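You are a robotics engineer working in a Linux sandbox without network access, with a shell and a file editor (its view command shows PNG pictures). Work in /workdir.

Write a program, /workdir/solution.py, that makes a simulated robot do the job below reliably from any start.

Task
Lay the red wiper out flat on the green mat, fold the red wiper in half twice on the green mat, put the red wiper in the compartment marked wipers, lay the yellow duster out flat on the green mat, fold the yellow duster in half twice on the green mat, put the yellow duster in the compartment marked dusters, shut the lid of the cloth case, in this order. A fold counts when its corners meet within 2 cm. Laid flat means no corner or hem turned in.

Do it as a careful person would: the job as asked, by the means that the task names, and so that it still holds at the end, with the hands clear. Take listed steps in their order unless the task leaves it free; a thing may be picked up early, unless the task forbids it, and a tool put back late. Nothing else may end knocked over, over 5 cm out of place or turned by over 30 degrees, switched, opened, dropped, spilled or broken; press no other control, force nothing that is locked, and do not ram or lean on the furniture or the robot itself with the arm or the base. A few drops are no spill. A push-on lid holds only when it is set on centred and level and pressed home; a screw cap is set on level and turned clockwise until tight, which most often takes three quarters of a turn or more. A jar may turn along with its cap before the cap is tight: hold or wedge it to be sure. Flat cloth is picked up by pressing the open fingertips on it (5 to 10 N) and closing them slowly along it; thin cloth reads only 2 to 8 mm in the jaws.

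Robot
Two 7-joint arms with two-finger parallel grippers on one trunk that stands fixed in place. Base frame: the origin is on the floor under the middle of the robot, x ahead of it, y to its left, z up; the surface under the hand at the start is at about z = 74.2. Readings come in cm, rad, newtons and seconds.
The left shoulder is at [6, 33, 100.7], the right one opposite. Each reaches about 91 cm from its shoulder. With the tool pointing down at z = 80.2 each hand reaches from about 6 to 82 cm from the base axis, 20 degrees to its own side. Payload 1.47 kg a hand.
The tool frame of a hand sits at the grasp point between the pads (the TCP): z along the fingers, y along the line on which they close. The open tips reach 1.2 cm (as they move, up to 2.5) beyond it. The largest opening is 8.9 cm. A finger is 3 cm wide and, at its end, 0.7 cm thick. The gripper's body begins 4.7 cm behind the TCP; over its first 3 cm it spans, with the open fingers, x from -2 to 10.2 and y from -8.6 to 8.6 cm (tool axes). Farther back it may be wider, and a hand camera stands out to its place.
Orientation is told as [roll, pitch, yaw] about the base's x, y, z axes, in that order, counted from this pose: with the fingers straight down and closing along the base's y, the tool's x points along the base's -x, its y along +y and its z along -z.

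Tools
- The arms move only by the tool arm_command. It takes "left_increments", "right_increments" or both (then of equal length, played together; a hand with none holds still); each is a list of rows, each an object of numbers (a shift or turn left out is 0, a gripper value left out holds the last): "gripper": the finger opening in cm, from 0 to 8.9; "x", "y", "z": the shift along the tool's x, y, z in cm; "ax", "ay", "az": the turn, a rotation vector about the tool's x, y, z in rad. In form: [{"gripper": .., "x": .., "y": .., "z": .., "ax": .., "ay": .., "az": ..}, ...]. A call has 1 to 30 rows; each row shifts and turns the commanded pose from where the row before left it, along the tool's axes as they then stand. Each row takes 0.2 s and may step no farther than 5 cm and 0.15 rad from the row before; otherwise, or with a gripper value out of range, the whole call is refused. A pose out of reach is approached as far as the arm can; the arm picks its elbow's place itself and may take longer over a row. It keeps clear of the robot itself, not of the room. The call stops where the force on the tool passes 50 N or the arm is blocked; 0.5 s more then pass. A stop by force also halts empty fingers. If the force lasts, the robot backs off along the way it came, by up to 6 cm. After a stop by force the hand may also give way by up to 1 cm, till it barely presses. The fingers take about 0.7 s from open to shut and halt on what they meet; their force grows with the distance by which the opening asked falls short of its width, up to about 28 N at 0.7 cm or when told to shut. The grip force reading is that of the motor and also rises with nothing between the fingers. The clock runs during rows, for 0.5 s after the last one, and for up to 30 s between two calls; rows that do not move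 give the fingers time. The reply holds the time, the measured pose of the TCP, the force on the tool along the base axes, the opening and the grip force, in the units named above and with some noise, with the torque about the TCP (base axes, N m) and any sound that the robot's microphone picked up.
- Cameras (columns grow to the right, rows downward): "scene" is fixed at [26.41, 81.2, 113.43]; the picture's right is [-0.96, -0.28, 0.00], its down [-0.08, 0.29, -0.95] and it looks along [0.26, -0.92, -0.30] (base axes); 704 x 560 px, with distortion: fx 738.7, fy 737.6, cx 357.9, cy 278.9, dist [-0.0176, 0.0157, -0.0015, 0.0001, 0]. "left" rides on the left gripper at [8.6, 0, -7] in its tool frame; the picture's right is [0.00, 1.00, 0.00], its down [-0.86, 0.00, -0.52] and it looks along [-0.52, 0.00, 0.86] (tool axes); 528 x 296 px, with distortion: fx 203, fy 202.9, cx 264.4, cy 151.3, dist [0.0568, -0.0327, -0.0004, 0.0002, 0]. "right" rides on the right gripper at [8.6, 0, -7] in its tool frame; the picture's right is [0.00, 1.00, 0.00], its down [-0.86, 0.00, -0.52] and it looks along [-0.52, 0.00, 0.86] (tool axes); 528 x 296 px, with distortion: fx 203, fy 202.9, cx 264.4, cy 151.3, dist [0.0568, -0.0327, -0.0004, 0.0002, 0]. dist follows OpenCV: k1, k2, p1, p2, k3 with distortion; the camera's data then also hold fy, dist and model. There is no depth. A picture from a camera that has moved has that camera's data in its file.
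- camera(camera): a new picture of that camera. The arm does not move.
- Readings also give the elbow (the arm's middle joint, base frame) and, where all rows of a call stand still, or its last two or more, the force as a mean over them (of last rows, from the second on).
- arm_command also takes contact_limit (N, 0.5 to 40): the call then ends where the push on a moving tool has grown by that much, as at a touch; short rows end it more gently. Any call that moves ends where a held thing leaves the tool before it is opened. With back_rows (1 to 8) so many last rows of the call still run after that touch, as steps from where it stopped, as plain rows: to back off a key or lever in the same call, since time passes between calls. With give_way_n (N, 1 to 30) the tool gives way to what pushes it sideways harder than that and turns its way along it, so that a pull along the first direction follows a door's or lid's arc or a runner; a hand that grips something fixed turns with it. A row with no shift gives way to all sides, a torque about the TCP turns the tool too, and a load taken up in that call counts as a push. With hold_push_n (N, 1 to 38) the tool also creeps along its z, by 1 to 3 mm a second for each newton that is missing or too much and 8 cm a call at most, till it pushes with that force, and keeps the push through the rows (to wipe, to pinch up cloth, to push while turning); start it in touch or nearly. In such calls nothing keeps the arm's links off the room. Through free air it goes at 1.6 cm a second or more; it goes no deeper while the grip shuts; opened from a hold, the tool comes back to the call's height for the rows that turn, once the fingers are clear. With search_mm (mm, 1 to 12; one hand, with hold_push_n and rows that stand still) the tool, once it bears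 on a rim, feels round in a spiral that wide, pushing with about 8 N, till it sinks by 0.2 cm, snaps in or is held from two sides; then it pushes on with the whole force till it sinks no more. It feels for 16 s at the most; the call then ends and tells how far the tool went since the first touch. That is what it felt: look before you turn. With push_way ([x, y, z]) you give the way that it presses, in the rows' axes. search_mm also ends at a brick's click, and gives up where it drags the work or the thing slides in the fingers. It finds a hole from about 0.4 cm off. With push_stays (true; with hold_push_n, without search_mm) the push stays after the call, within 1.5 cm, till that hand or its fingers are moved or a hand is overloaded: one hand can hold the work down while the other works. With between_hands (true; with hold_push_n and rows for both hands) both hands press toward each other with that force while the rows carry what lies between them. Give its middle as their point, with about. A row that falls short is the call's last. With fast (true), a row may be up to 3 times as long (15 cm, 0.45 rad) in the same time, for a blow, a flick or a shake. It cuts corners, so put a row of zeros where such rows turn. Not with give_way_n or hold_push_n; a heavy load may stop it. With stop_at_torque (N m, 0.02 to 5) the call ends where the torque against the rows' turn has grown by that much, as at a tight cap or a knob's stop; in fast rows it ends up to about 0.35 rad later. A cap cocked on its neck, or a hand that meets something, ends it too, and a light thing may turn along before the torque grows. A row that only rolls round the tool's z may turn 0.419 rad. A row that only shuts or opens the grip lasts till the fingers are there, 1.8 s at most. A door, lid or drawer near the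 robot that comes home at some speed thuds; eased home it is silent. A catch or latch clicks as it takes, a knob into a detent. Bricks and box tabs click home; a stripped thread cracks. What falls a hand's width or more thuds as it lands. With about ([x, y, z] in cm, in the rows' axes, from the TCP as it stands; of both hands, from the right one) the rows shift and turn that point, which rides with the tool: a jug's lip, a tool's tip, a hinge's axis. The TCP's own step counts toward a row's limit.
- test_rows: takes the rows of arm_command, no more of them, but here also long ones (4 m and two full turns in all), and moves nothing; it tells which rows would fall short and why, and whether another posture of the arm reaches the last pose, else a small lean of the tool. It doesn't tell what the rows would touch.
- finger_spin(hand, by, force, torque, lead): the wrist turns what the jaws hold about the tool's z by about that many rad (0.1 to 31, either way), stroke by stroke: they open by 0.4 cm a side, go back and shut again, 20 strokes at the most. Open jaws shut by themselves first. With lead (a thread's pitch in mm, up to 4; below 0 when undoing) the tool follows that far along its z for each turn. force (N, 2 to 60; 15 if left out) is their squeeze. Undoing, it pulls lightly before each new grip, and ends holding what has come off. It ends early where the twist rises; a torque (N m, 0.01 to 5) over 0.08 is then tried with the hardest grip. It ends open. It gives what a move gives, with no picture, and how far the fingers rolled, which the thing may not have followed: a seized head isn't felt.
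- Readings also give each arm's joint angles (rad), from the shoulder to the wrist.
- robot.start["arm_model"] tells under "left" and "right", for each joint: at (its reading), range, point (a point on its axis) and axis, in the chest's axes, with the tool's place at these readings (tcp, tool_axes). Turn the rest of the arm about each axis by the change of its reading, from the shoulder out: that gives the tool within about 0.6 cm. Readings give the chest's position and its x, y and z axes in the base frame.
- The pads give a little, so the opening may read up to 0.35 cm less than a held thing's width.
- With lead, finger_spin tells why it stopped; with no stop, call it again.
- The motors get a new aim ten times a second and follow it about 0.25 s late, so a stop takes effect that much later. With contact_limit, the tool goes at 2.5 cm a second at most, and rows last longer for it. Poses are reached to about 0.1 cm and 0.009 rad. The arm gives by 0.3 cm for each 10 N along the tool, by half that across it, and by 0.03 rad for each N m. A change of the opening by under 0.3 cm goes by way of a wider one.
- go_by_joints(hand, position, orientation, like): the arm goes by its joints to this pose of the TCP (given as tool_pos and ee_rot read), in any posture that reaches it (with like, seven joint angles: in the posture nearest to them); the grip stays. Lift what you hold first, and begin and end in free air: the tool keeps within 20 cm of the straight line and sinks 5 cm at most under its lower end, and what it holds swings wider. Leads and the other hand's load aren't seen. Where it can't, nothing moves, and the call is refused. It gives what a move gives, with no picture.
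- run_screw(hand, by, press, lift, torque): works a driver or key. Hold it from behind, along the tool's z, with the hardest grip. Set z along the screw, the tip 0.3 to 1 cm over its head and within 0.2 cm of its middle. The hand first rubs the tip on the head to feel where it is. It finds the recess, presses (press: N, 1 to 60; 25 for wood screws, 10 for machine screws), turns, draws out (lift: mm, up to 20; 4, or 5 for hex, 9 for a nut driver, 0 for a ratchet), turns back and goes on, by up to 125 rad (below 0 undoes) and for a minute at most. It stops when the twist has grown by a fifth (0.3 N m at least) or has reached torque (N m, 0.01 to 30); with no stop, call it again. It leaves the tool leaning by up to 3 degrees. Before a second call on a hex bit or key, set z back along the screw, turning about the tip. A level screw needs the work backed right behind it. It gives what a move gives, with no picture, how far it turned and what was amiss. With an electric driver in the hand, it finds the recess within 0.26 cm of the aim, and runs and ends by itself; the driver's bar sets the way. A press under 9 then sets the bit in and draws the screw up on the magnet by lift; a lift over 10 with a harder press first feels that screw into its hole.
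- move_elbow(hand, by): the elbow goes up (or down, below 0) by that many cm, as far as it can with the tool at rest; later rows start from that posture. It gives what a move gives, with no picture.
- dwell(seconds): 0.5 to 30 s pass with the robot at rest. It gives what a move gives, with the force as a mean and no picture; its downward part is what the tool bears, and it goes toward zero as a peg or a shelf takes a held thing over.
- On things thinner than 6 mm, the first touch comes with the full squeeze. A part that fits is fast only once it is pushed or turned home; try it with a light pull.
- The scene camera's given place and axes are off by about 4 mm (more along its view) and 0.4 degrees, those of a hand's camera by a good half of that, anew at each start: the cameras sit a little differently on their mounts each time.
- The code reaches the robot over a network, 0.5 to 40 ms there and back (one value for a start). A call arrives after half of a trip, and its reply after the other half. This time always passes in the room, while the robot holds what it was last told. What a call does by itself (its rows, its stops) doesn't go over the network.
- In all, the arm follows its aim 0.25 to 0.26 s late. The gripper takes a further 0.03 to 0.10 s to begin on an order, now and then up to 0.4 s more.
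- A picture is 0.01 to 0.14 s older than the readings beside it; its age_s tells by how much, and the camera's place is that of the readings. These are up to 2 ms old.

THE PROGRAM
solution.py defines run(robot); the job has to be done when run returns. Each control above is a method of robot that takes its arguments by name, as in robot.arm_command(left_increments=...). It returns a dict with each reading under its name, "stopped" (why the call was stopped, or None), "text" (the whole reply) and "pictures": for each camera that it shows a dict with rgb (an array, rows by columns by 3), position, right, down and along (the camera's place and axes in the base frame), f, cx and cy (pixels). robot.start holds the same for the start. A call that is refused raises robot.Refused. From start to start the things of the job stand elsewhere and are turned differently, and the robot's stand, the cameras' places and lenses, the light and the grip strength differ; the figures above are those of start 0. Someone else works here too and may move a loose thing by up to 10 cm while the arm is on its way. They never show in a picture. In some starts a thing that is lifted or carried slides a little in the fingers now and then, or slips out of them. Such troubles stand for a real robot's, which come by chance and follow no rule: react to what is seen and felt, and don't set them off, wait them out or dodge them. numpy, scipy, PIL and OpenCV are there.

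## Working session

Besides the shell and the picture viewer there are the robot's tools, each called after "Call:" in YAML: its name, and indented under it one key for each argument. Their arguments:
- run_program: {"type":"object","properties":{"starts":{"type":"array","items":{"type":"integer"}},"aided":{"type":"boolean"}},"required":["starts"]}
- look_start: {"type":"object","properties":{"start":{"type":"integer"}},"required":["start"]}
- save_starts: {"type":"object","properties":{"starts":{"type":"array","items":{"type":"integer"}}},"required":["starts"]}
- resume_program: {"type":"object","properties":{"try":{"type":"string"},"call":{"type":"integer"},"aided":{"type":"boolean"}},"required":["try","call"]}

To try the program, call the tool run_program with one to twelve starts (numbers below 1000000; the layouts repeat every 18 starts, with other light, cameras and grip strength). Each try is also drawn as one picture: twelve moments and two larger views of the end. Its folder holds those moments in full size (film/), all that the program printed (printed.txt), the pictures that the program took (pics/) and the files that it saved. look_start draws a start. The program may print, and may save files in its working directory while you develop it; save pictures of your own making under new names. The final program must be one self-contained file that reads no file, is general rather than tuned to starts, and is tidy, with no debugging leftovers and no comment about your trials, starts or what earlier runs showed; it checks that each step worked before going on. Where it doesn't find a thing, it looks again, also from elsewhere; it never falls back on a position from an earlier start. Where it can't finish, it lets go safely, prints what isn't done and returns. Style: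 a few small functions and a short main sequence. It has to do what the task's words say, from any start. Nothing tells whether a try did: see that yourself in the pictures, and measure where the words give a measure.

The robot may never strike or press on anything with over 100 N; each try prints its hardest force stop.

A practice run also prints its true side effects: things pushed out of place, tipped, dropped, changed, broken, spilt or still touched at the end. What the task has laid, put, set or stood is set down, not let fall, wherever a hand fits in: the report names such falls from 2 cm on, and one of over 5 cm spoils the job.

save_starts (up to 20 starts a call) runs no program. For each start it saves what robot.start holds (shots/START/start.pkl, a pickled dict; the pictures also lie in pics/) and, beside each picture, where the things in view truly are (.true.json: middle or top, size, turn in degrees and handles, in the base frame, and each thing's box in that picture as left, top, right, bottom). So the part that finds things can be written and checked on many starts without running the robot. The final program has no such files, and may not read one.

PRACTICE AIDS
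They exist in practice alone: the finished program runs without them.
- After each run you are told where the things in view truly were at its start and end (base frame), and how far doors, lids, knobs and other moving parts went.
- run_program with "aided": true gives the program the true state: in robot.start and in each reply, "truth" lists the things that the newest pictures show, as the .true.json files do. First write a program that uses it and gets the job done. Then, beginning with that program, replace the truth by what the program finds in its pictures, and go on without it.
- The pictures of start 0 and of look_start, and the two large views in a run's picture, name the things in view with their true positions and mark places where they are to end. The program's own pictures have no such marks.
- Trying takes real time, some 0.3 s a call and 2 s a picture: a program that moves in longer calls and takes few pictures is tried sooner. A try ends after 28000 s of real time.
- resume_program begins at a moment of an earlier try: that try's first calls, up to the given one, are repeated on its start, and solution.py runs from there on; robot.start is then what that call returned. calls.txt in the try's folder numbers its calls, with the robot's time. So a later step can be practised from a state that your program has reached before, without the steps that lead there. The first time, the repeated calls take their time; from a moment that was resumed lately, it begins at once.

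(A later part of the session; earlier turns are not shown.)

View /workdir/dev/m1.png

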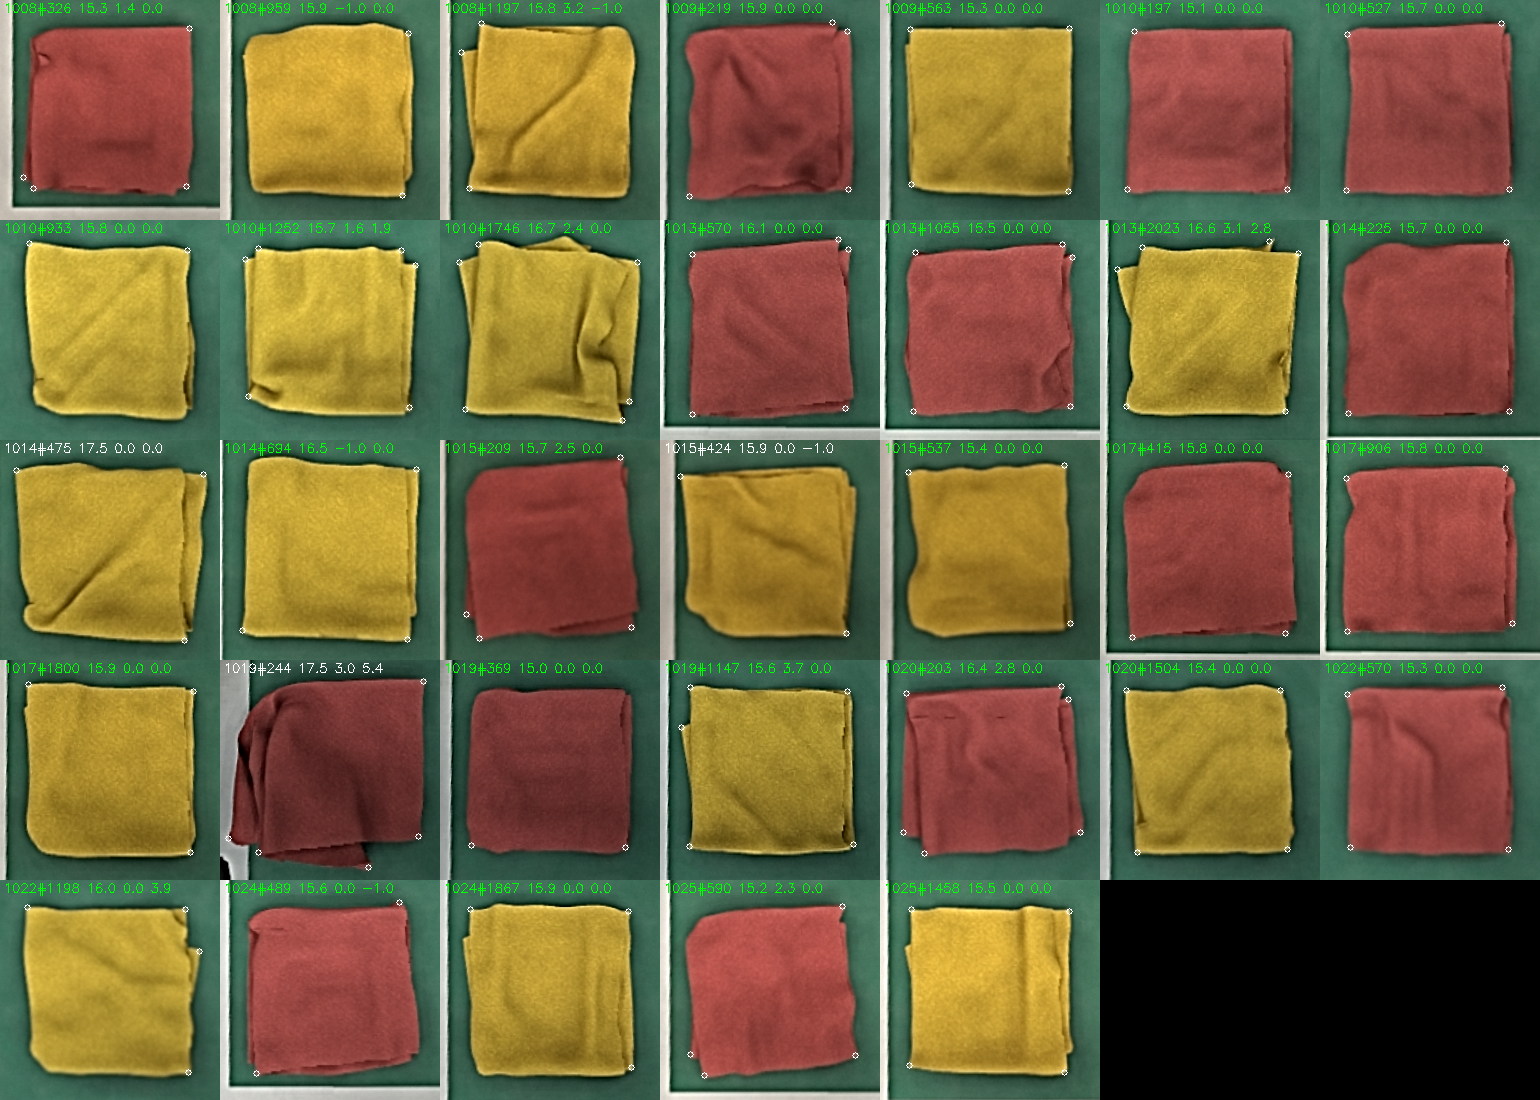

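View /workdir/dev/m.png

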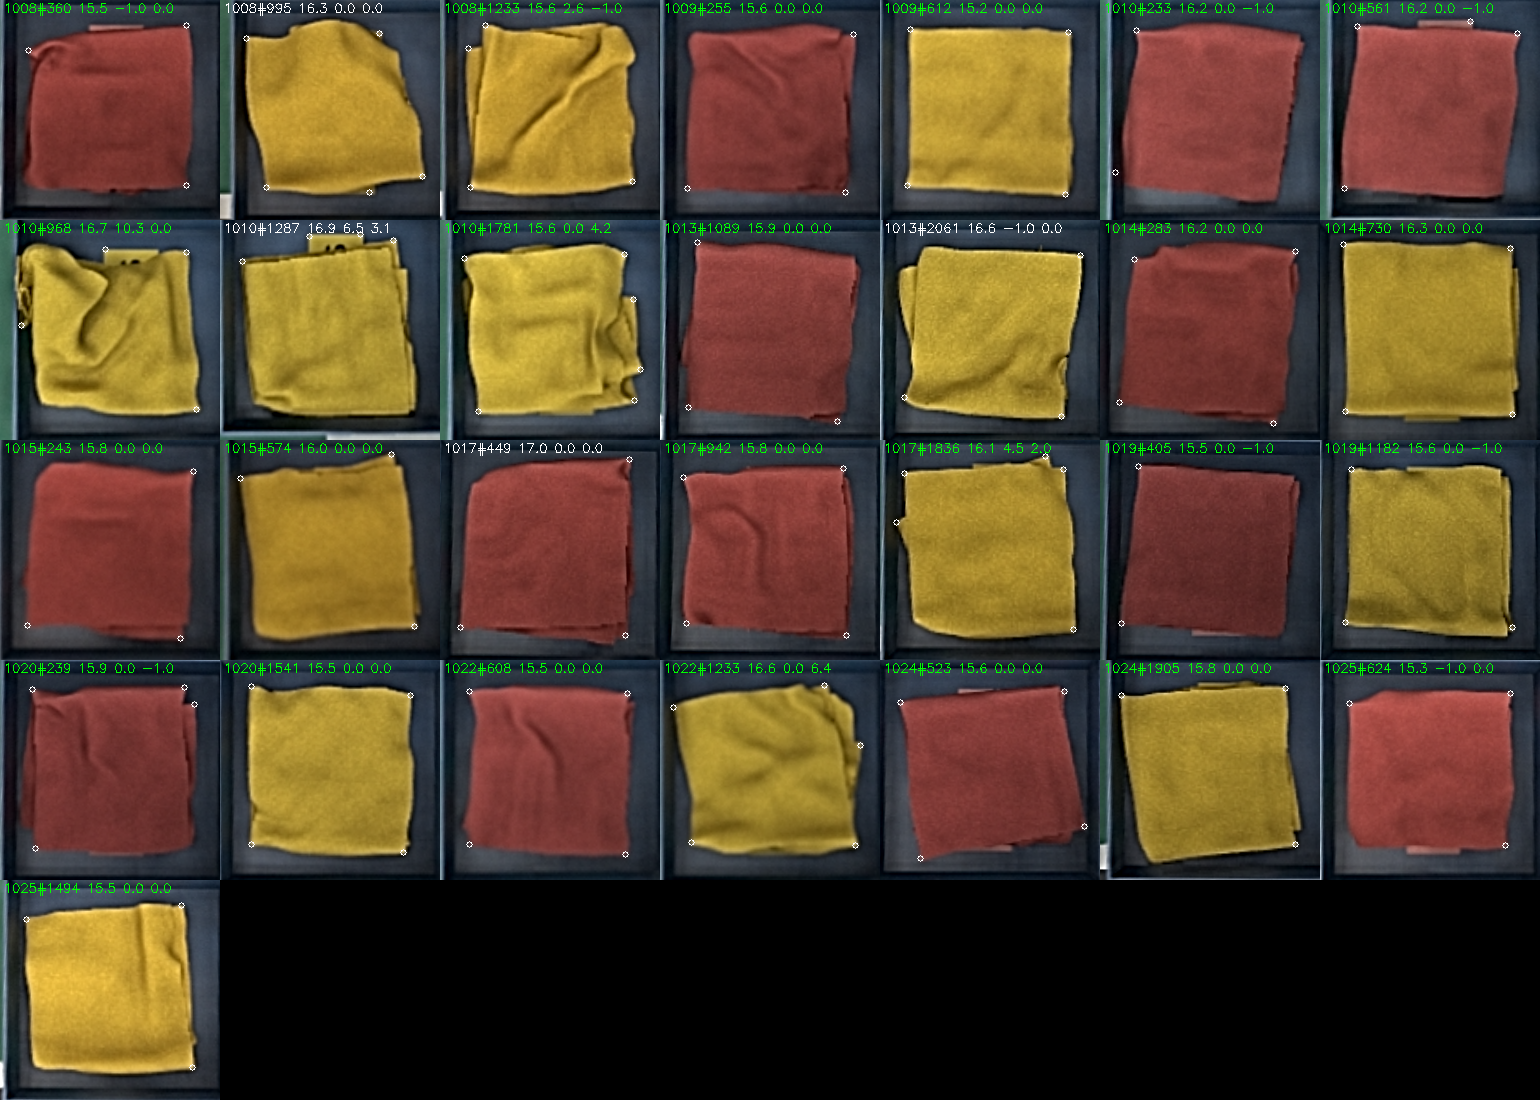

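```bash
cd /workdir; wc -l src/*.py; cat src/b.sh; cat src/c_cloth.py
```

```text
  347 src/a_core.py
  236 src/b_case.py
  612 src/c_cloth.py
   90 src/spy.py
 1285 total
#!/bin/bash
# b.sh final | b.sh [extra files]
cd /workdir
if [ "$1" = final ]; then cat src/a_core.py src/b_case.py src/c_cloth.py > solution.py; else cat src/a_core.py src/b_case.py src/c_cloth.py src/spy.py "$@" > solution.py; fi
python3 -c "import ast;ast.parse(open('solution.py').read())"
# ---------------------------------------------------------------- cloth: seeing

SIDE = 29.5   # a cloth's side
FLAT = 1.0    # the greatest flaw of a cloth that counts as flat
X, Y = np.eye(2)


def silhouette(view, colour):
    """The pixels of the largest patch of a colour, and its border to a fraction of a pixel."""
    _, parts, stats, _ = cv2.connectedComponentsWithStats(opened(view.colour[colour], 3))
    patch = parts == 1 + np.argmax(np.r_[stats[1:, cv2.CC_STAT_AREA], 0])
    if patch.sum() < 300:
        return patch, np.zeros((1, 2))
    tint = view.rgb[..., 0] - view.rgb[..., 1 if colour == "red" else 2]
    tint = np.where(grown(~patch, 3), tint / max(np.median(tint[patch]), 1) * grown(patch, 5), 1)
    fine = np.uint8(cv2.resize(np.float32(tint), None, fx=4, fy=4) > 0.3)
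    return patch, (max(cv2.findContours(fine, cv2.RETR_EXTERNAL, cv2.CHAIN_APPROX_NONE)[0], key=len)[:, 0] - 1.5) / 4


class Outline:
    """The outline of a cloth, seen from above."""

    STEP = 0.25

    def __init__(self, view, colour, z):
        patch, border = silhouette(view, colour)
        edge = gaussian_filter1d(on_plane(view.camera, border, z), 2.0, axis=0, mode="wrap")
        moments = cv2.moments(np.float32(edge))
        self.area = moments["m00"]
        self.middle = np.array([moments["m10"], moments["m01"]]) / max(self.area, 1)
        self.found = 100 < self.area < 1400 and np.abs(self.middle - [55, 0]).max() < 80
        self.whole = not (grown(patch, 5) & ~np.pad(view.clear[1:-1, 1:-1], 1)).any()
        if self.found:
            run = np.concatenate([[0], np.cumsum(np.linalg.norm(np.diff(edge, axis=0), axis=1))])
            self.edge = np.stack([np.interp(np.arange(0, run[-1], self.STEP), run, e) for e in edge.T], 1)
            self.cover = cv2.fillPoly(np.zeros(MAP_SHAPE, np.uint8), [np.int32(to_cells(self.edge)[:, ::-1] + 0.5)], 1) > 0

    def bends(self, arm):
        """For each point of the outline, the inner angle between the points an arm's length away, and the way that halves it."""
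        before, after = (np.roll(self.edge, sign * int(arm / self.STEP), 0) - self.edge for sign in (1, -1))
        sense = np.sign(cross(self.edge, np.roll(self.edge, -1, 0)).sum())
        angle = np.arctan2(sense * cross(after, before), (after * before).sum(1)) % (2 * np.pi)
        return angle, way(np.arctan2(after[:, 1], after[:, 0]) + sense * angle / 2).T

    def corners(self, widest=2.65):
        """The places where the outline juts out."""
        angle, inward = self.bends(4.0)
        sharpest = (angle == minimum_filter1d(angle, 17, mode="wrap")) & (angle < widest)
        return [Corner(self.edge[i], inward[i], angle[i]) for i in np.flatnonzero(sharpest)]

    def inward(self, a, b):
        """The direction into the cloth, square to the line from a to b."""
        return leftward(unit(b - a)) * np.sign(cross(b - a, self.middle - a))

    def straying(self, a, b):
        """How far the cloth stands out beyond the line from a to b, plus how far its edge falls short of it."""
        out = (a - self.edge) @ self.inward(a, b)
        slot = np.int32(((self.edge - a) @ unit(b - a)) // 2)
        short = [-out[slot == s].max() for s in range(int(np.linalg.norm(b - a) // 2)) if (slot == s).any()]
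        return out.max() + np.maximum(short, 0).sum() / max(len(short), 1)

    def frame(self):
        """Where the corners would be if the middle parts of the four sides ran on straight."""
        box, lines = np.array(cv2.boxPoints(cv2.minAreaRect(np.float32(self.edge))), float), []
        for a, b in zip(box, np.roll(box, -1, 0)):
            share, off = (self.edge - a) @ (b - a) / ((b - a) @ (b - a)), np.abs(cross(unit(b - a), self.edge - a))
            near = self.edge[(abs(share - 0.5) < 0.3) & (off < 4)]
            fit = cv2.fitLine(np.float32(near if len(near) > 5 else [a, b]), cv2.DIST_HUBER, 0, 0.01, 0.01).ravel()
            lines.append((fit[2:], fit[:2]))
        return np.array([p + u * cross(q - p, v) / cross(u, v) for (p, u), (q, v) in zip(lines, np.roll(lines, 1, 0))], float)

    def ends(self, direction):
        """The frame's corners: the two that lie toward a direction, then the other two; the left one first."""
        frame = self.frame()
        frame = frame[np.argsort(-frame @ direction)]
        return np.array([pair[np.argsort(-cross(direction, pair))] for pair in (frame[:2], frame[2:])])

    def threads(self, direction, inset=2.0):
        """The lines over the cloth that run a little inside its left and its right side, each from its front end to its rear."""
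        lines = []
        for (front, rear), side in zip(self.ends(direction).swapaxes(0, 1), (1, -1)):
            along = unit(front - rear)
            start = rear - side * inset * leftward(along)
            reach = ((self.edge - start) @ along)[np.abs(cross(along, self.edge - start)) < 0.25]
            lines.append(start + np.outer([reach.max(), reach.min()] if len(reach) else [0, 0], along))
        return np.array(lines)

    def lengths(self, direction, inset=2.0):
        return np.linalg.norm(np.diff(self.threads(direction, inset), axis=1)[:, 0], axis=1)

    def shortages(self, direction):
        """By how much the cloth is too short along a direction, on ten threads from its left side to its right."""
        lengths = np.array([self.lengths(direction, inset) for inset in np.linspace(2.2, 13.3, 5)])
        return SIDE - np.r_[lengths[:, 0], lengths[::-1, 1]]

    def flaw(self):
        """By how much the cloth is too short in the worst place, or a hem is turned in."""
        frame = self.frame()
        hems = frame + np.linspace(0.1, 0.9, 15)[:, None, None] * (np.roll(frame, -1, 0) - frame)
        dent = np.linalg.norm(hems[..., None, :] - self.edge, axis=-1).min(-1).max()
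        return max(dent - 0.6, self.shortages(X).max(), self.shortages(Y).max())

    def blunt_corners(self):
        """Those of the frame's corners at which the cloth has no sharp tip."""
        angle = self.bends(1.75)[0]
        return [p for p in self.frame() if angle[np.linalg.norm(self.edge - p, axis=1) < 3].min(initial=np.pi) > 2.13]

    def overhang(self, mat):
        return np.abs(self.edge - mat).max() - MAT_HALF

    def lies_flat(self, mat):
        return self.area > 0.92 * SIDE ** 2 and self.flaw() < FLAT and not self.blunt_corners() and self.overhang(mat) < 1

    def is_square(self, side):
        """Whether the outline fills a square of this side, corners included, and nothing sticks out by 2 cm."""
        hollow = cdist(self.frame(), self.edge).min(1).max()
        shortest = min(*self.lengths(X), *self.lengths(Y))
        return max(cv2.minAreaRect(np.float32(self.edge))[1]) < side + 2 and shortest > side - 1.1 and hollow < 2.1

    def covers(self, points):
        return self.cover[tuple(np.moveaxis(np.int32(np.clip(to_cells(points) + 0.5, 0, np.array(MAP_SHAPE) - 1)), -1, 0))]

    def seat(self, tip, inward, opening):
        """The spot nearest to a tip where both open fingertips, closing inward, stand on the cloth."""
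        turn = np.array([inward, leftward(inward)])
        spots = tip + np.stack(np.meshgrid(np.arange(0, 8, 0.2), np.arange(-5, 5, 0.2)), -1).reshape(-1, 2) @ turn
        sole = np.array([[opening / 2 + out, side] for out in (0.3, 0.9) for side in np.linspace(-1.5, 1.5, 7)])
        shares = [self.covers(spots[:, None] + sign * sole @ turn).mean(1) for sign in (1, -1)]
        return spots[np.argmin(np.linalg.norm(spots - tip, axis=1) + 50 * np.maximum(0.8 - np.minimum(*shares), 0))]


def find_cloth(rig, colour, spot, distance, height=LOW, z=TABLE + 0.3):
    """A cloth's whole outline; it is sought at a spot first, then all over the table."""
    for place, away in [(spot, distance)] + [(p, 54) for p in LOOKOUTS]:
        cloth = Outline(rig.look_down(place, away, height), colour, z)
        if cloth.found and not cloth.whole:
            cloth = Outline(rig.look_down(cloth.middle + [3, 0], min(away + 12, 56), CLEAR), colour, z)
        if cloth.found:
            return cloth
        height = CLEAR
    raise Trouble(f"the {colour} cloth is not to be seen")


def find_hems(view, colour, spot, inward):
    """How far inward of a spot a strip's edge lies, and how much of its lower layer shows: the upper hem draws a dark line on it."""
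    depth, t = np.arange(-3, 7, 0.05), np.arange(-2, 2, 0.1)
    points = level(spot + depth[:, None, None] * inward + t[:, None] * leftward(inward), TABLE + 0.3)
    edge = np.median(depth[(view.sample(view.colour[colour], points) > 0.5).argmax(0)])
    if abs(edge) > 2.5:
        raise Trouble("the strip's edge is not where it was seen")
    dip = gaussian_filter(np.log(view.sample(view.rgb[..., 0], points) + 1), (3, 3), order=(2, 0)) * 9
    dip[(depth < edge + 0.4) | (depth > edge + 3.6)] = 0
    lined = dip.max(0) > 0.02
    return edge, np.percentile(depth[dip.argmax(0)][lined], 35) + 0.15 - edge if lined.mean() > 0.5 else 0.0


# ---------------------------------------------------------------- cloth: handling

PINCH_Z = TABLE + TIP + 0.3
PINCH = 4.4   # the opening from which cloth is pinched
PRESS = 8.5   # the force with which the fingertips take hold of flat cloth


def clearance(left, right):
    """The gap between the two arms, or between the two hands with their cameras, seen from above."""
    arms = [np.linspace(SHOULDER[hand][:2], p[:2], 25) for hand, p in zip(HANDS, (left, right))]
    hands = [p[:2] + np.array([[-9, 0], [-5, 0], [2.5, 0], [0, 5], [0, -5]]) @ [way(p[3]), leftward(way(p[3]))] for p in (left, right)]
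    return min(cdist(*arms).min() - 12, cdist(*hands).min() - 7)


def grasps_at(hand, xy, inward):
    """The grasps in which a hand can pinch at a spot with its jaws along a direction, the easier one first."""
    grasps = [Grasp(aim(hand, xy, PINCH_Z, bearing(inward) + side * np.pi / 2), side) for side in (1, -1)]
    return sorted((g for g in grasps if abs(twist(hand, g.pose)) < 2.7 and 20.5 < stretch(hand, g.pose) < 65.5),
                  key=lambda g: abs(twist(hand, g.pose)))


def best_pair(lefts, rights):
    """The cost of the most comfortable pair of grasps for the two hands, and that pair."""
    pairs = [(max(0, 6 - gap) ** 2 / 8 + 0.15 * (abs(twist("left", a.pose)) + abs(twist("right", b.pose))), {"left": a, "right": b})
             for a in lefts for b in rights for gap in [clearance(a.pose, b.pose)] if gap > 1.5 and a.pose[1] > b.pose[1] - 12]
    return cheapest(pairs)


def hover(rig, poses, opening, above=3.5, height=LOW):
    rig.travel({h: shifted(p, z=above) for h, p in poses.items()}, height, grip=opening)


def descend(rig, poses):
    """Brings hovering hands straight over their poses, then down to them or till they touch."""
    rig.move({h: [shifted(p, z=min(1.5, rig.where(h)[2] - p[2]))] for h, p in poses.items()}, 10)
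    rig.move({h: [p] for h, p in poses.items()}, contact_limit=8)


def press(rig, hands):
    """Lowers hands that are almost in touch till each is felt to bear on the cloth with the force for pinching."""
    for _ in range(10):
        missing = {h: PRESS - rig.state[h + "_ft_force"][2] for h in hands}
        if max(map(abs, missing.values())) < 1.6:
            return
        rig.move({h: [shifted(rig.where(h), z=-0.024 * force)] * 3 for h, force in missing.items()})
    raise Trouble("the fingertips do not come to bear on the cloth")


def stroke(rig, grasps, first, last, force, tilt=0.0):
    """Opens or shuts the fingers slowly while they press on the cloth; the lower finger of a tilted hand keeps its height."""
    widths = np.linspace(first, last, int(abs(last - first) / 0.4) + 1)
    rig.command({h: [{}] * 4 + [{"gripper": float(b), "y": float(g.side * (b - a) / 2), "z": float(tips(a) - tips(b) + tilt * (a - b))}
                                for a, b in zip(widths, widths[1:])] for h, g in grasps.items()}, hold_push_n=force)


def slide(rig, poses, shift, force):
    """Presses the fingertips on the cloth and draws its top layer along."""
    descend(rig, poses)
    steps = int(np.linalg.norm(shift) / 0.5) + 1
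    rig.command({h: [{}] * 4 + [row_between(p, shifted(p, shift / steps))] * steps + [{}] for h, p in poses.items()}, hold_push_n=force)


def check_hold(rig, hands):
    if not all(map(rig.holds, hands)):
        raise Trouble("a hand has no cloth")


def pinch_up(rig, grasps, opening):
    """Pinches the cloth under the fingertips and lifts it a little."""
    stroke(rig, grasps, opening, 0, PRESS)
    rig.grip(grasps, 0)
    rig.rise(grasps, 2.5, 5, grip=0)
    check_hold(rig, grasps)


def pick(rig, grasps, opening=PINCH):
    poses = {h: g.pose for h, g in grasps.items()}
    hover(rig, poses, opening, 6)
    descend(rig, poses)
    pinch_up(rig, grasps, opening)


class Pair:
    """Both hands, moved as one with the cloth between them. Its angle is square to the line through the hands."""

    def __init__(self, rig):
        self.rig = rig
        self.poses = {h: rig.where(h) for h in HANDS}
        gap = (self.poses["left"] - self.poses["right"])[:2]
        self.centre, self.span = self.poses["right"][:2] + gap / 2, np.linalg.norm(gap)
        self.angle = wrapped(bearing(gap) - np.pi / 2)

    def paths(self, stages, angle, span=None):
        """The hands' poses for stages (centre, height of the fingertips), at an angle or at a list of angles."""
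        paths = {h: [] for h in HANDS}
        for (centre, height), angle in zip(stages, np.broadcast_to(angle, len(stages))):
            turn = np.array([way(angle - self.angle), leftward(way(angle - self.angle))])
            for hand, p in self.poses.items():
                xy = centre + (p[:2] - self.centre) @ turn * (span or self.span) / self.span
                paths[hand].append(pose(xy, TABLE + TIP + height, p[3] + angle - self.angle, p[4:] @ turn))
        return paths

    def carry(self, stages, angle, speed, span=None, **options):
        self.rig.move(self.paths(stages, angle, span), speed, grip=0, **options)
        check_hold(self.rig, HANDS)

    def bring(self, goal, angle, heights, speed):
        """Lifts the cloth to the first height, and turns it on its way to a goal, which it reaches at the second."""
        shares = np.array([0, 0.33, 0.67, 1])
        self.carry([(self.centre + (goal - self.centre) * s, np.interp(s, [0, 0.5], heights)) for s in shares],
                   self.angle + (angle - self.angle) * shares, speed)

    def lay(self, goal, angle, sense, track, speed=9.0):
        """Lays the hanging halves down, trailing, along a track of (distance past the goal, height), and lets the fold tip over."""
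< truncated lines 282-333 >
...), colour, TABLE + 0.3)
    for corner in kite.corners(widest=2.8) if kite.found else []:
        apart, inward = np.linalg.norm(corner.point - end), kite.inward(corner.point, end)
        cost, pair = best_pair([first], grasps_at("right", kite.seat(corner.point, inward, PINCH), inward))
        if apart > 19 and pair:
            cost += abs(apart - 25) / 4 + 2 * abs(corner.angle - np.pi / 2) - abs(cross(direction, corner.point - end)) / 3
            options.append((cost, pair))
    if not options:
        raise Trouble("the cloth offers no second hold")
    pair = cheapest(options)[1]
    pick(rig, {"right": pair["right"]})
    return pair


def trailing_side(cloth, ahead, holds):
    """Grasps at the ends of the stretch of outline that looks most like a whole side and was laid down first."""
    corners, options = cloth.corners(), []
    rear = min([c.point @ ahead for c in corners], default=0)
    for a, b in product(corners, corners):
        apart, behind = np.linalg.norm(a.point - b.point), a.point @ ahead - rear
        if 18 < apart < 1.2 * SIDE and behind <= min(b.point @ ahead - rear, 6):
            inward = cloth.inward(a.point, b.point)
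            spots = [cloth.seat(c.point, inward, PINCH) for c in (a, b)]
            cost, pair = cheapest([best_pair(grasps_at("left", p, inward), grasps_at("right", q, inward)) for p, q in (spots, spots[::-1])])
            cost += (abs(apart - SIDE) + behind) / 4 + cloth.straying(a.point, b.point) / 2
            cost += 1.5 * abs(a.angle - np.pi / 2) + abs(b.angle - np.pi / 2) + any(np.linalg.norm(b.point - p) < 8 for p in holds)
            options.append((cost, pair))
    return cheapest(options)[1]


def lay_out(rig, mat, grasps, sense):
    """Lifts the cloth by both hands, pulls it taut and lays it down, drawing it along x; tells where the hands let go."""
    pair = Pair(rig)
    y = work_spot(mat, 4.5)[1]
    end = np.array([np.clip(mat[0] + sense * 18.5, 31, farthest(y, SIDE - 3) - 3), y])
    start = end - 31 * sense * X
    pair.bring(start, 0.0, (14, 34), 20)
    pair.carry([(start, 34)], 0.0, 2.5, max(pair.span, SIDE + 3), contact_limit=2.5)
    track = [(start + past * sense * X, height) for past, height in ((2, 27), (12, 18), (22, 9), (31, 0.7))]
    pair.carry(track, 0.0, 20, Pair(rig).span - 0.6)
    holds = [rig.where(h)[:2] for h in HANDS]
    stroke(rig, grasps, 0.2, 6.0, 4.0)
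    rig.rise(HANDS, 8)
    return holds


def drag(rig, cloth, direction, distance):
    """Presses on the cloth just inside one side and slides it that way, which draws out pleats and unrolls the opposite hem."""
    left, right = cloth.ends(direction)[0]
    along, opening = unit(left - right), 6.5
    if direction[0]:
        offsets = {"left": 9.3 * direction[0], "right": -9.3 * direction[0]}
    else:
        worst = np.average(np.linspace(12.5, -12.5, 10), weights=np.maximum(cloth.shortages(direction), 0.3) ** 2)
        offsets, opening = {"left" if direction[1] > 0 else "right": np.clip(worst, -7, 7)}, 8.4
    poses, inward = {}, leftward(along)
    for hand, offset in offsets.items():
        spot = (left + right) / 2 + offset * along - 2 * inward
        depth = max((cloth.seat(spot + finger * along, inward, 0) - spot) @ inward for finger in (opening / 2, -opening / 2))
        for grasp in grasps_at(hand, spot + (depth + 0.3) * inward, along)[:1]:
            poses[hand] = shifted(grasp.pose, z=tips(opening) - TIP)
    if len(poses) == len(offsets):
        hover(rig, poses, opening, 5)
        slide(rig, poses, -distance * inward, PRESS)
        rig.rise(poses, 6, 10, grip=opening + 0.5)


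def drag_wanted(cloth, mat, direction):
    """How far to drag the cloth in a direction to make it whole and bring it on the mat, as far as there is room."""
    bounds = np.clip(mat + [[-23, -29], [23, 22]], [26, -99], [farthest(cloth.middle[1], 18.6) + 2, 99])
    room = (bounds @ direction).max() - (cloth.edge @ direction).max()
    short, off_mat = cloth.shortages(direction).max(), ((mat - cloth.edge) @ direction).max() - MAT_HALF
    return min(room, 10, max((2 * short + 1.5) * (short >= FLAT), (off_mat + 2.5) * (off_mat > 0)))


def iron(rig, cloth, corner):
    """Pins the cloth near a corner with one finger and strokes the tip out with the other."""
    inward = unit(cloth.middle - corner)
    hands = HANDS if corner[1] > cloth.middle[1] else HANDS[::-1]
    for hand, grasp in [(h, g) for h in hands for g in grasps_at(h, corner + 4.2 * inward, inward)][:1]:
        hover(rig, {hand: grasp.pose}, 0.8, 5)
        descend(rig, {hand: grasp.pose})
        stroke(rig, {hand: grasp}, 0.8, 5.4, 5.0)
        rig.rise([hand], 6, 10)


def smooth_out(rig, mat, colour, spot, sense):
    """Drags a cloth that has just been laid down by each side that needs it, and irons its corners; gives its outline."""
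    cloth = find_cloth(rig, colour, spot, 44)
    sound = min(Y, -Y, key=lambda side: cloth.straying(*cloth.ends(side)[0]))
    for turn, direction in enumerate([-sense * X, sound, sense * X, -sound] * 2):
        if cloth.area < 690 or cloth.flaw() > np.interp(turn, [0, 4], [8, 2.5]):
            break
        distance = drag_wanted(cloth, mat, direction)
        if distance > 2:
            drag(rig, cloth, direction, distance)
            cloth = find_cloth(rig, colour, cloth.middle + distance * direction, 44)
    if cloth.flaw() < 2 * FLAT and cloth.blunt_corners():
        for corner in cloth.blunt_corners():
            iron(rig, cloth, corner)
        cloth = find_cloth(rig, colour, cloth.middle, 44)
    return cloth


def lay_flat(rig, mat, colour, spot, fold_sense):
    """Works the cloth till it is seen to lie flat on the mat, and gives its outline."""
    cloth = find_cloth(rig, colour, spot, 52, CLEAR)
    ahead, holds, last_hold = way(strip_place(mat)[1]), [], cloth.middle + [20 * fold_sense, 20]
    for attempt in range(36):
        if cloth.lies_flat(mat):
            return cloth
        try:
            spread = cloth.area > (700 if attempt % 6 == 5 else 380 if attempt else 310) and cloth.overhang(mat) < 12
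            grasps, sense = trailing_side(cloth, ahead, holds) if spread else None, 1
            if grasps:
                pick(rig, grasps)
                left, right = (g.pose[:2] for g in grasps.values())
                sense = -1 if cross(left - right, cloth.middle - right) < 0 else 1
            else:
                grasps = second_hold(rig, colour, *draw_out(rig, mat, cloth, last_hold))
            holds, ahead = lay_out(rig, mat, grasps, sense), sense * X
            cloth = smooth_out(rig, mat, colour, np.mean(holds, 0) - 12 * ahead, sense)
        except Trouble as trouble:
            print(f"laying out the {colour} cloth: {trouble}; going on")
            rig.retreat()
            cloth = find_cloth(rig, colour, work_spot(mat, 3.5), 52, CLEAR)
    raise Trouble(f"the {colour} cloth does not come to lie flat")


# ---------------------------------------------------------------- folding and stowing

BARED = 0.9   # how much of a strip's lower hem is laid bare for the fingers
FOLD_TRACK = [(-11, 14), (-8.5, 12.2), (-2.5, 7.2), (3.5, 2.7), (5.2, 1.6)]
STOW_TRACK = [(-6.5, 16), (-8.0, 14.8), (-8.0, 13.6), (-5.5, 12.3), (-0.5, 7.6), (3.7, 3.3), (5.0, 2.1)]


def strip_place(mat):
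    """Where the strip is laid and the way its fold faces, so that both arms have room for the second fold."""
    spot = work_spot(mat, np.array([3.0, 5.0]))
    return spot, np.clip(bearing(outward("right", spot)) + 0.55, 0.96, 1.31)


def fold_down(rig, goal, angle, sense):
    pair = Pair(rig)
    pair.bring(goal - sense * 11 * way(angle), angle, (16.5, 16.5), 10)
    pair.lay(goal, angle, sense, FOLD_TRACK)


def fold_first(rig, mat, colour, cloth):
    """Folds the flat cloth into a strip, and gives the strip's outline."""
    middles = cloth.threads(X).mean(1)
    heading = bearing(middles[0] - middles[1])
    pick(rig, {h: Grasp(aim(h, middle, PINCH_Z, heading), 0) for h, middle in zip(HANDS, middles)})
    spot, angle = strip_place(mat)
    fold_down(rig, spot, angle, 1)
    strip = find_cloth(rig, colour, spot, 38)
    if np.abs(strip.lengths(way(angle)) - SIDE / 2).max() > 0.8 or np.abs(strip.lengths(leftward(way(angle))) - 30).max() > 1.2:
        raise Trouble("the corners of the first fold do not meet")
    return strip


def bare_hem(rig, colour, hem, inward):
    """Slides the strip's upper layer back till a finger's corner fits on the lower hem; gives the pose on that hem and the width bared."""
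    hover(rig, {"right": shifted(hem, 3.5 * inward)}, PINCH)
    for _ in range(6):
        edge, bared = find_hems(rig.look("right"), colour, hem[:2], inward)
        if abs(bared - BARED) < 0.3:
            return shifted(hem, edge * inward), bared
        slide(rig, {"right": shifted(hem, (edge + bared + 2.0) * inward)}, (BARED - bared + 0.45 * np.sign(BARED - bared)) * inward, 5.0)
        rig.rise(["right"], 2, 8)
        rig.move({"right": [shifted(hem, 3.5 * inward, 3.5)]}, 8)
    raise Trouble("the strip's lower hem cannot be bared")


def fold_second(rig, mat, colour, strip, sense):
    """Folds the strip into a packet whose new fold faces along x, in the given sense; gives the packet's outline.

    On the mat a pinch takes the top layer alone. So the open edge is pinched with leaning fingers whose corners
    press on the bared lower hem: its ridge rises between them with the upper layer on it.
    """
    hem, fold = strip.threads(leftward(way(strip_place(mat)[1]))).mean(1)
    inward, lean = unit(fold - hem), 0.45
    lead = 0.25 * sense * leftward(inward)
    hem, bared = bare_hem(rig, colour, aim("right", hem + lead - 2.0 * inward, PINCH_Z + 0.1, bearing(inward)), inward)
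    back, drop = 1.5 * way(lean) + tips(PINCH) * leftward(way(lean))   # the finger's low corner, from the TCP
    poses = {"left": aim("left", fold + lead + 1.9 * inward, PINCH_Z + 0.1, bearing(-inward)),
             "right": pose(hem[:2] + (0.4 * bared + back) * inward, TABLE + 0.35 + drop, hem[3], lean * inward)}
    hover(rig, poses, PINCH)
    descend(rig, poses)
    press(rig, HANDS)
    pinch_up(rig, {h: Grasp(p, 0) for h, p in poses.items()}, PINCH)
    if not 0.255 < rig.opening("right") < 0.8:
        raise Trouble("the jaws do not hold both hems")
    spot = np.clip([47.5, 10.0], mat - 11.5, mat + 11.5)
    fold_down(rig, spot, 0.0, sense)
    return find_packet(rig, colour, spot, LOW, TABLE + 0.6)


def take_packet(rig, packet, sense, height):
    """Scoops the packet's fold up against a pressing finger, at both of its ends, and lifts it till it hangs."""
    left, right = packet.threads(sense * X)[::sense, 0]
    across, tilt, opening = unit(left - right), 0.2, 3.8
    ahead = -sense * leftward(across)
    grasps = {h: Grasp(aim(h, (left + right) / 2 - (1.05 - 2 * tilt) * ahead + side * 6.4 * across, PINCH_Z + 0.5, bearing(-side * across),
                           -tilt * ahead - side * 0.07 * across), sense * side) for h, side in zip(HANDS, (1, -1))}
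    hover(rig, {h: g.pose for h, g in grasps.items()}, opening, 4, height)
    descend(rig, {h: g.pose for h, g in grasps.items()})
    stroke(rig, grasps, opening, 0, PRESS, tilt)
    rig.grip(grasps, 0)
    rig.move({h: [rig.where(h) + pose(-2.5 * (tilt - 0.1) * ahead, 2.5, 0, (tilt - 0.1) * ahead)] for h in HANDS}, 5, grip=0)
    check_hold(rig, HANDS)
    pair = Pair(rig)
    pair.carry([(pair.centre - back * ahead, height) for back, height in ((2, 8), (6, 14), (8, 17))], pair.angle, 10)


def find_packet(rig, colour, spot, height, z):
    """The twice folded cloth's outline, if its layers cover one another."""
    packet = find_cloth(rig, colour, spot, 26 if height == LOW else 34, height, z)
    if not packet.is_square(SIDE / 2):
        raise Trouble("the packet's corners do not meet")
    return packet


def stow(rig, mat, case, colour, packet, sense):
    """Fetches the case, with the cloth's compartment next to the packet, and lays the packet in."""
    goal = np.array([max(mat[0] - 13.5, 45), packet.edge[:, 1].min() - 22.5, np.pi * (sense > 0)])
    persist(rig, move_case, mat, case, goal)
    packet = find_packet(rig, colour, packet.middle, CLEAR, TABLE + 0.6)
    take_packet(rig, packet, sense, CLEAR)
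    pair, angle = Pair(rig), wrapped(2 * case[2]) / 2
    spot = on_case(case, [0, -sense * CASE_HALF[1] / 2, 0])[:2]
    pair.carry([(pair.centre, 20)], pair.angle, 10)
    pair.carry([(spot - sense * 5 * way(angle), 20)], angle, 8)
    pair.lay(spot, angle, sense, STOW_TRACK, 7)
    packet = find_packet(rig, colour, spot, CLEAR, TABLE + 1.0)
    case[:] = find_case(rig, case)
    if np.abs(in_case(case, packet.edge) + [0, sense * CASE_HALF[1] / 2]).max() > CASE_HALF[0]:
        raise Trouble("the packet does not lie within its compartment")


# ---------------------------------------------------------------- the job

def park_case(rig, mat, case):
    persist(rig, move_case, mat, case, np.array([*(mat - [2, 47]), -np.pi / 2]))


def free_cloth(rig, mat, case, colour):
    """Takes the cloth off the case if it lies in or on it; gives its place."""
    for _ in range(4):
        cloth = find_cloth(rig, colour, work_spot(mat, 8), 52, CLEAR)
        if (np.abs(in_case(case, cloth.edge)) > CASE_HALF - 1).any(1).all():
            return cloth.middle
        fetch(rig, mat, cloth, PINCH_Z + 0.5)
    raise Trouble(f"the {colour} cloth does not come off the case")


def put_away(rig, mat, case, colour, sense):
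    """Lays a cloth out, folds it twice and stows it; begins anew if a step goes wrong."""
    spot = mat + [0.0, 38.0]
    for _ in range(9):
        park_case(rig, mat, case)
        cloth = lay_flat(rig, mat, colour, spot, sense)
        try:
            strip = fold_first(rig, mat, colour, cloth)
            packet = fold_second(rig, mat, colour, strip, sense)
            return stow(rig, mat, case, colour, packet, sense)
        except Trouble as trouble:
            print(f"the {colour} cloth: {trouble}; laying it out anew")
            rig.retreat()
            spot = persist(rig, free_cloth, mat, case, colour)
    raise Trouble(f"the {colour} cloth keeps losing its shape")


def run(robot):
    rig = Rig(robot)
    undone = ["fold and stow the red wiper", "fold and stow the yellow duster", "put the case back and shut its lid"]
    try:
        rig.retreat()
        mat, home = persist(rig, survey)
        case = home.copy()
        park_case(rig, mat, case)
        persist(rig, calibrate, mat)
        for colour, sense in (("red", 1), ("yellow", -1)):
            put_away(rig, mat, case, colour, sense)
            undone.pop(0)
        persist(rig, move_case, mat, case, home[:3] - [*(1.5 * outward("right", home)), 0])
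        persist(rig, shut_lid, mat, case)
        print("Done: both cloths are folded and in the shut case.")
    except (Trouble, robot.Refused) as trouble:
        print(f"Giving up, as {trouble}. Not done: {'; '.join(undone)}.")
    rig.retreat()
```

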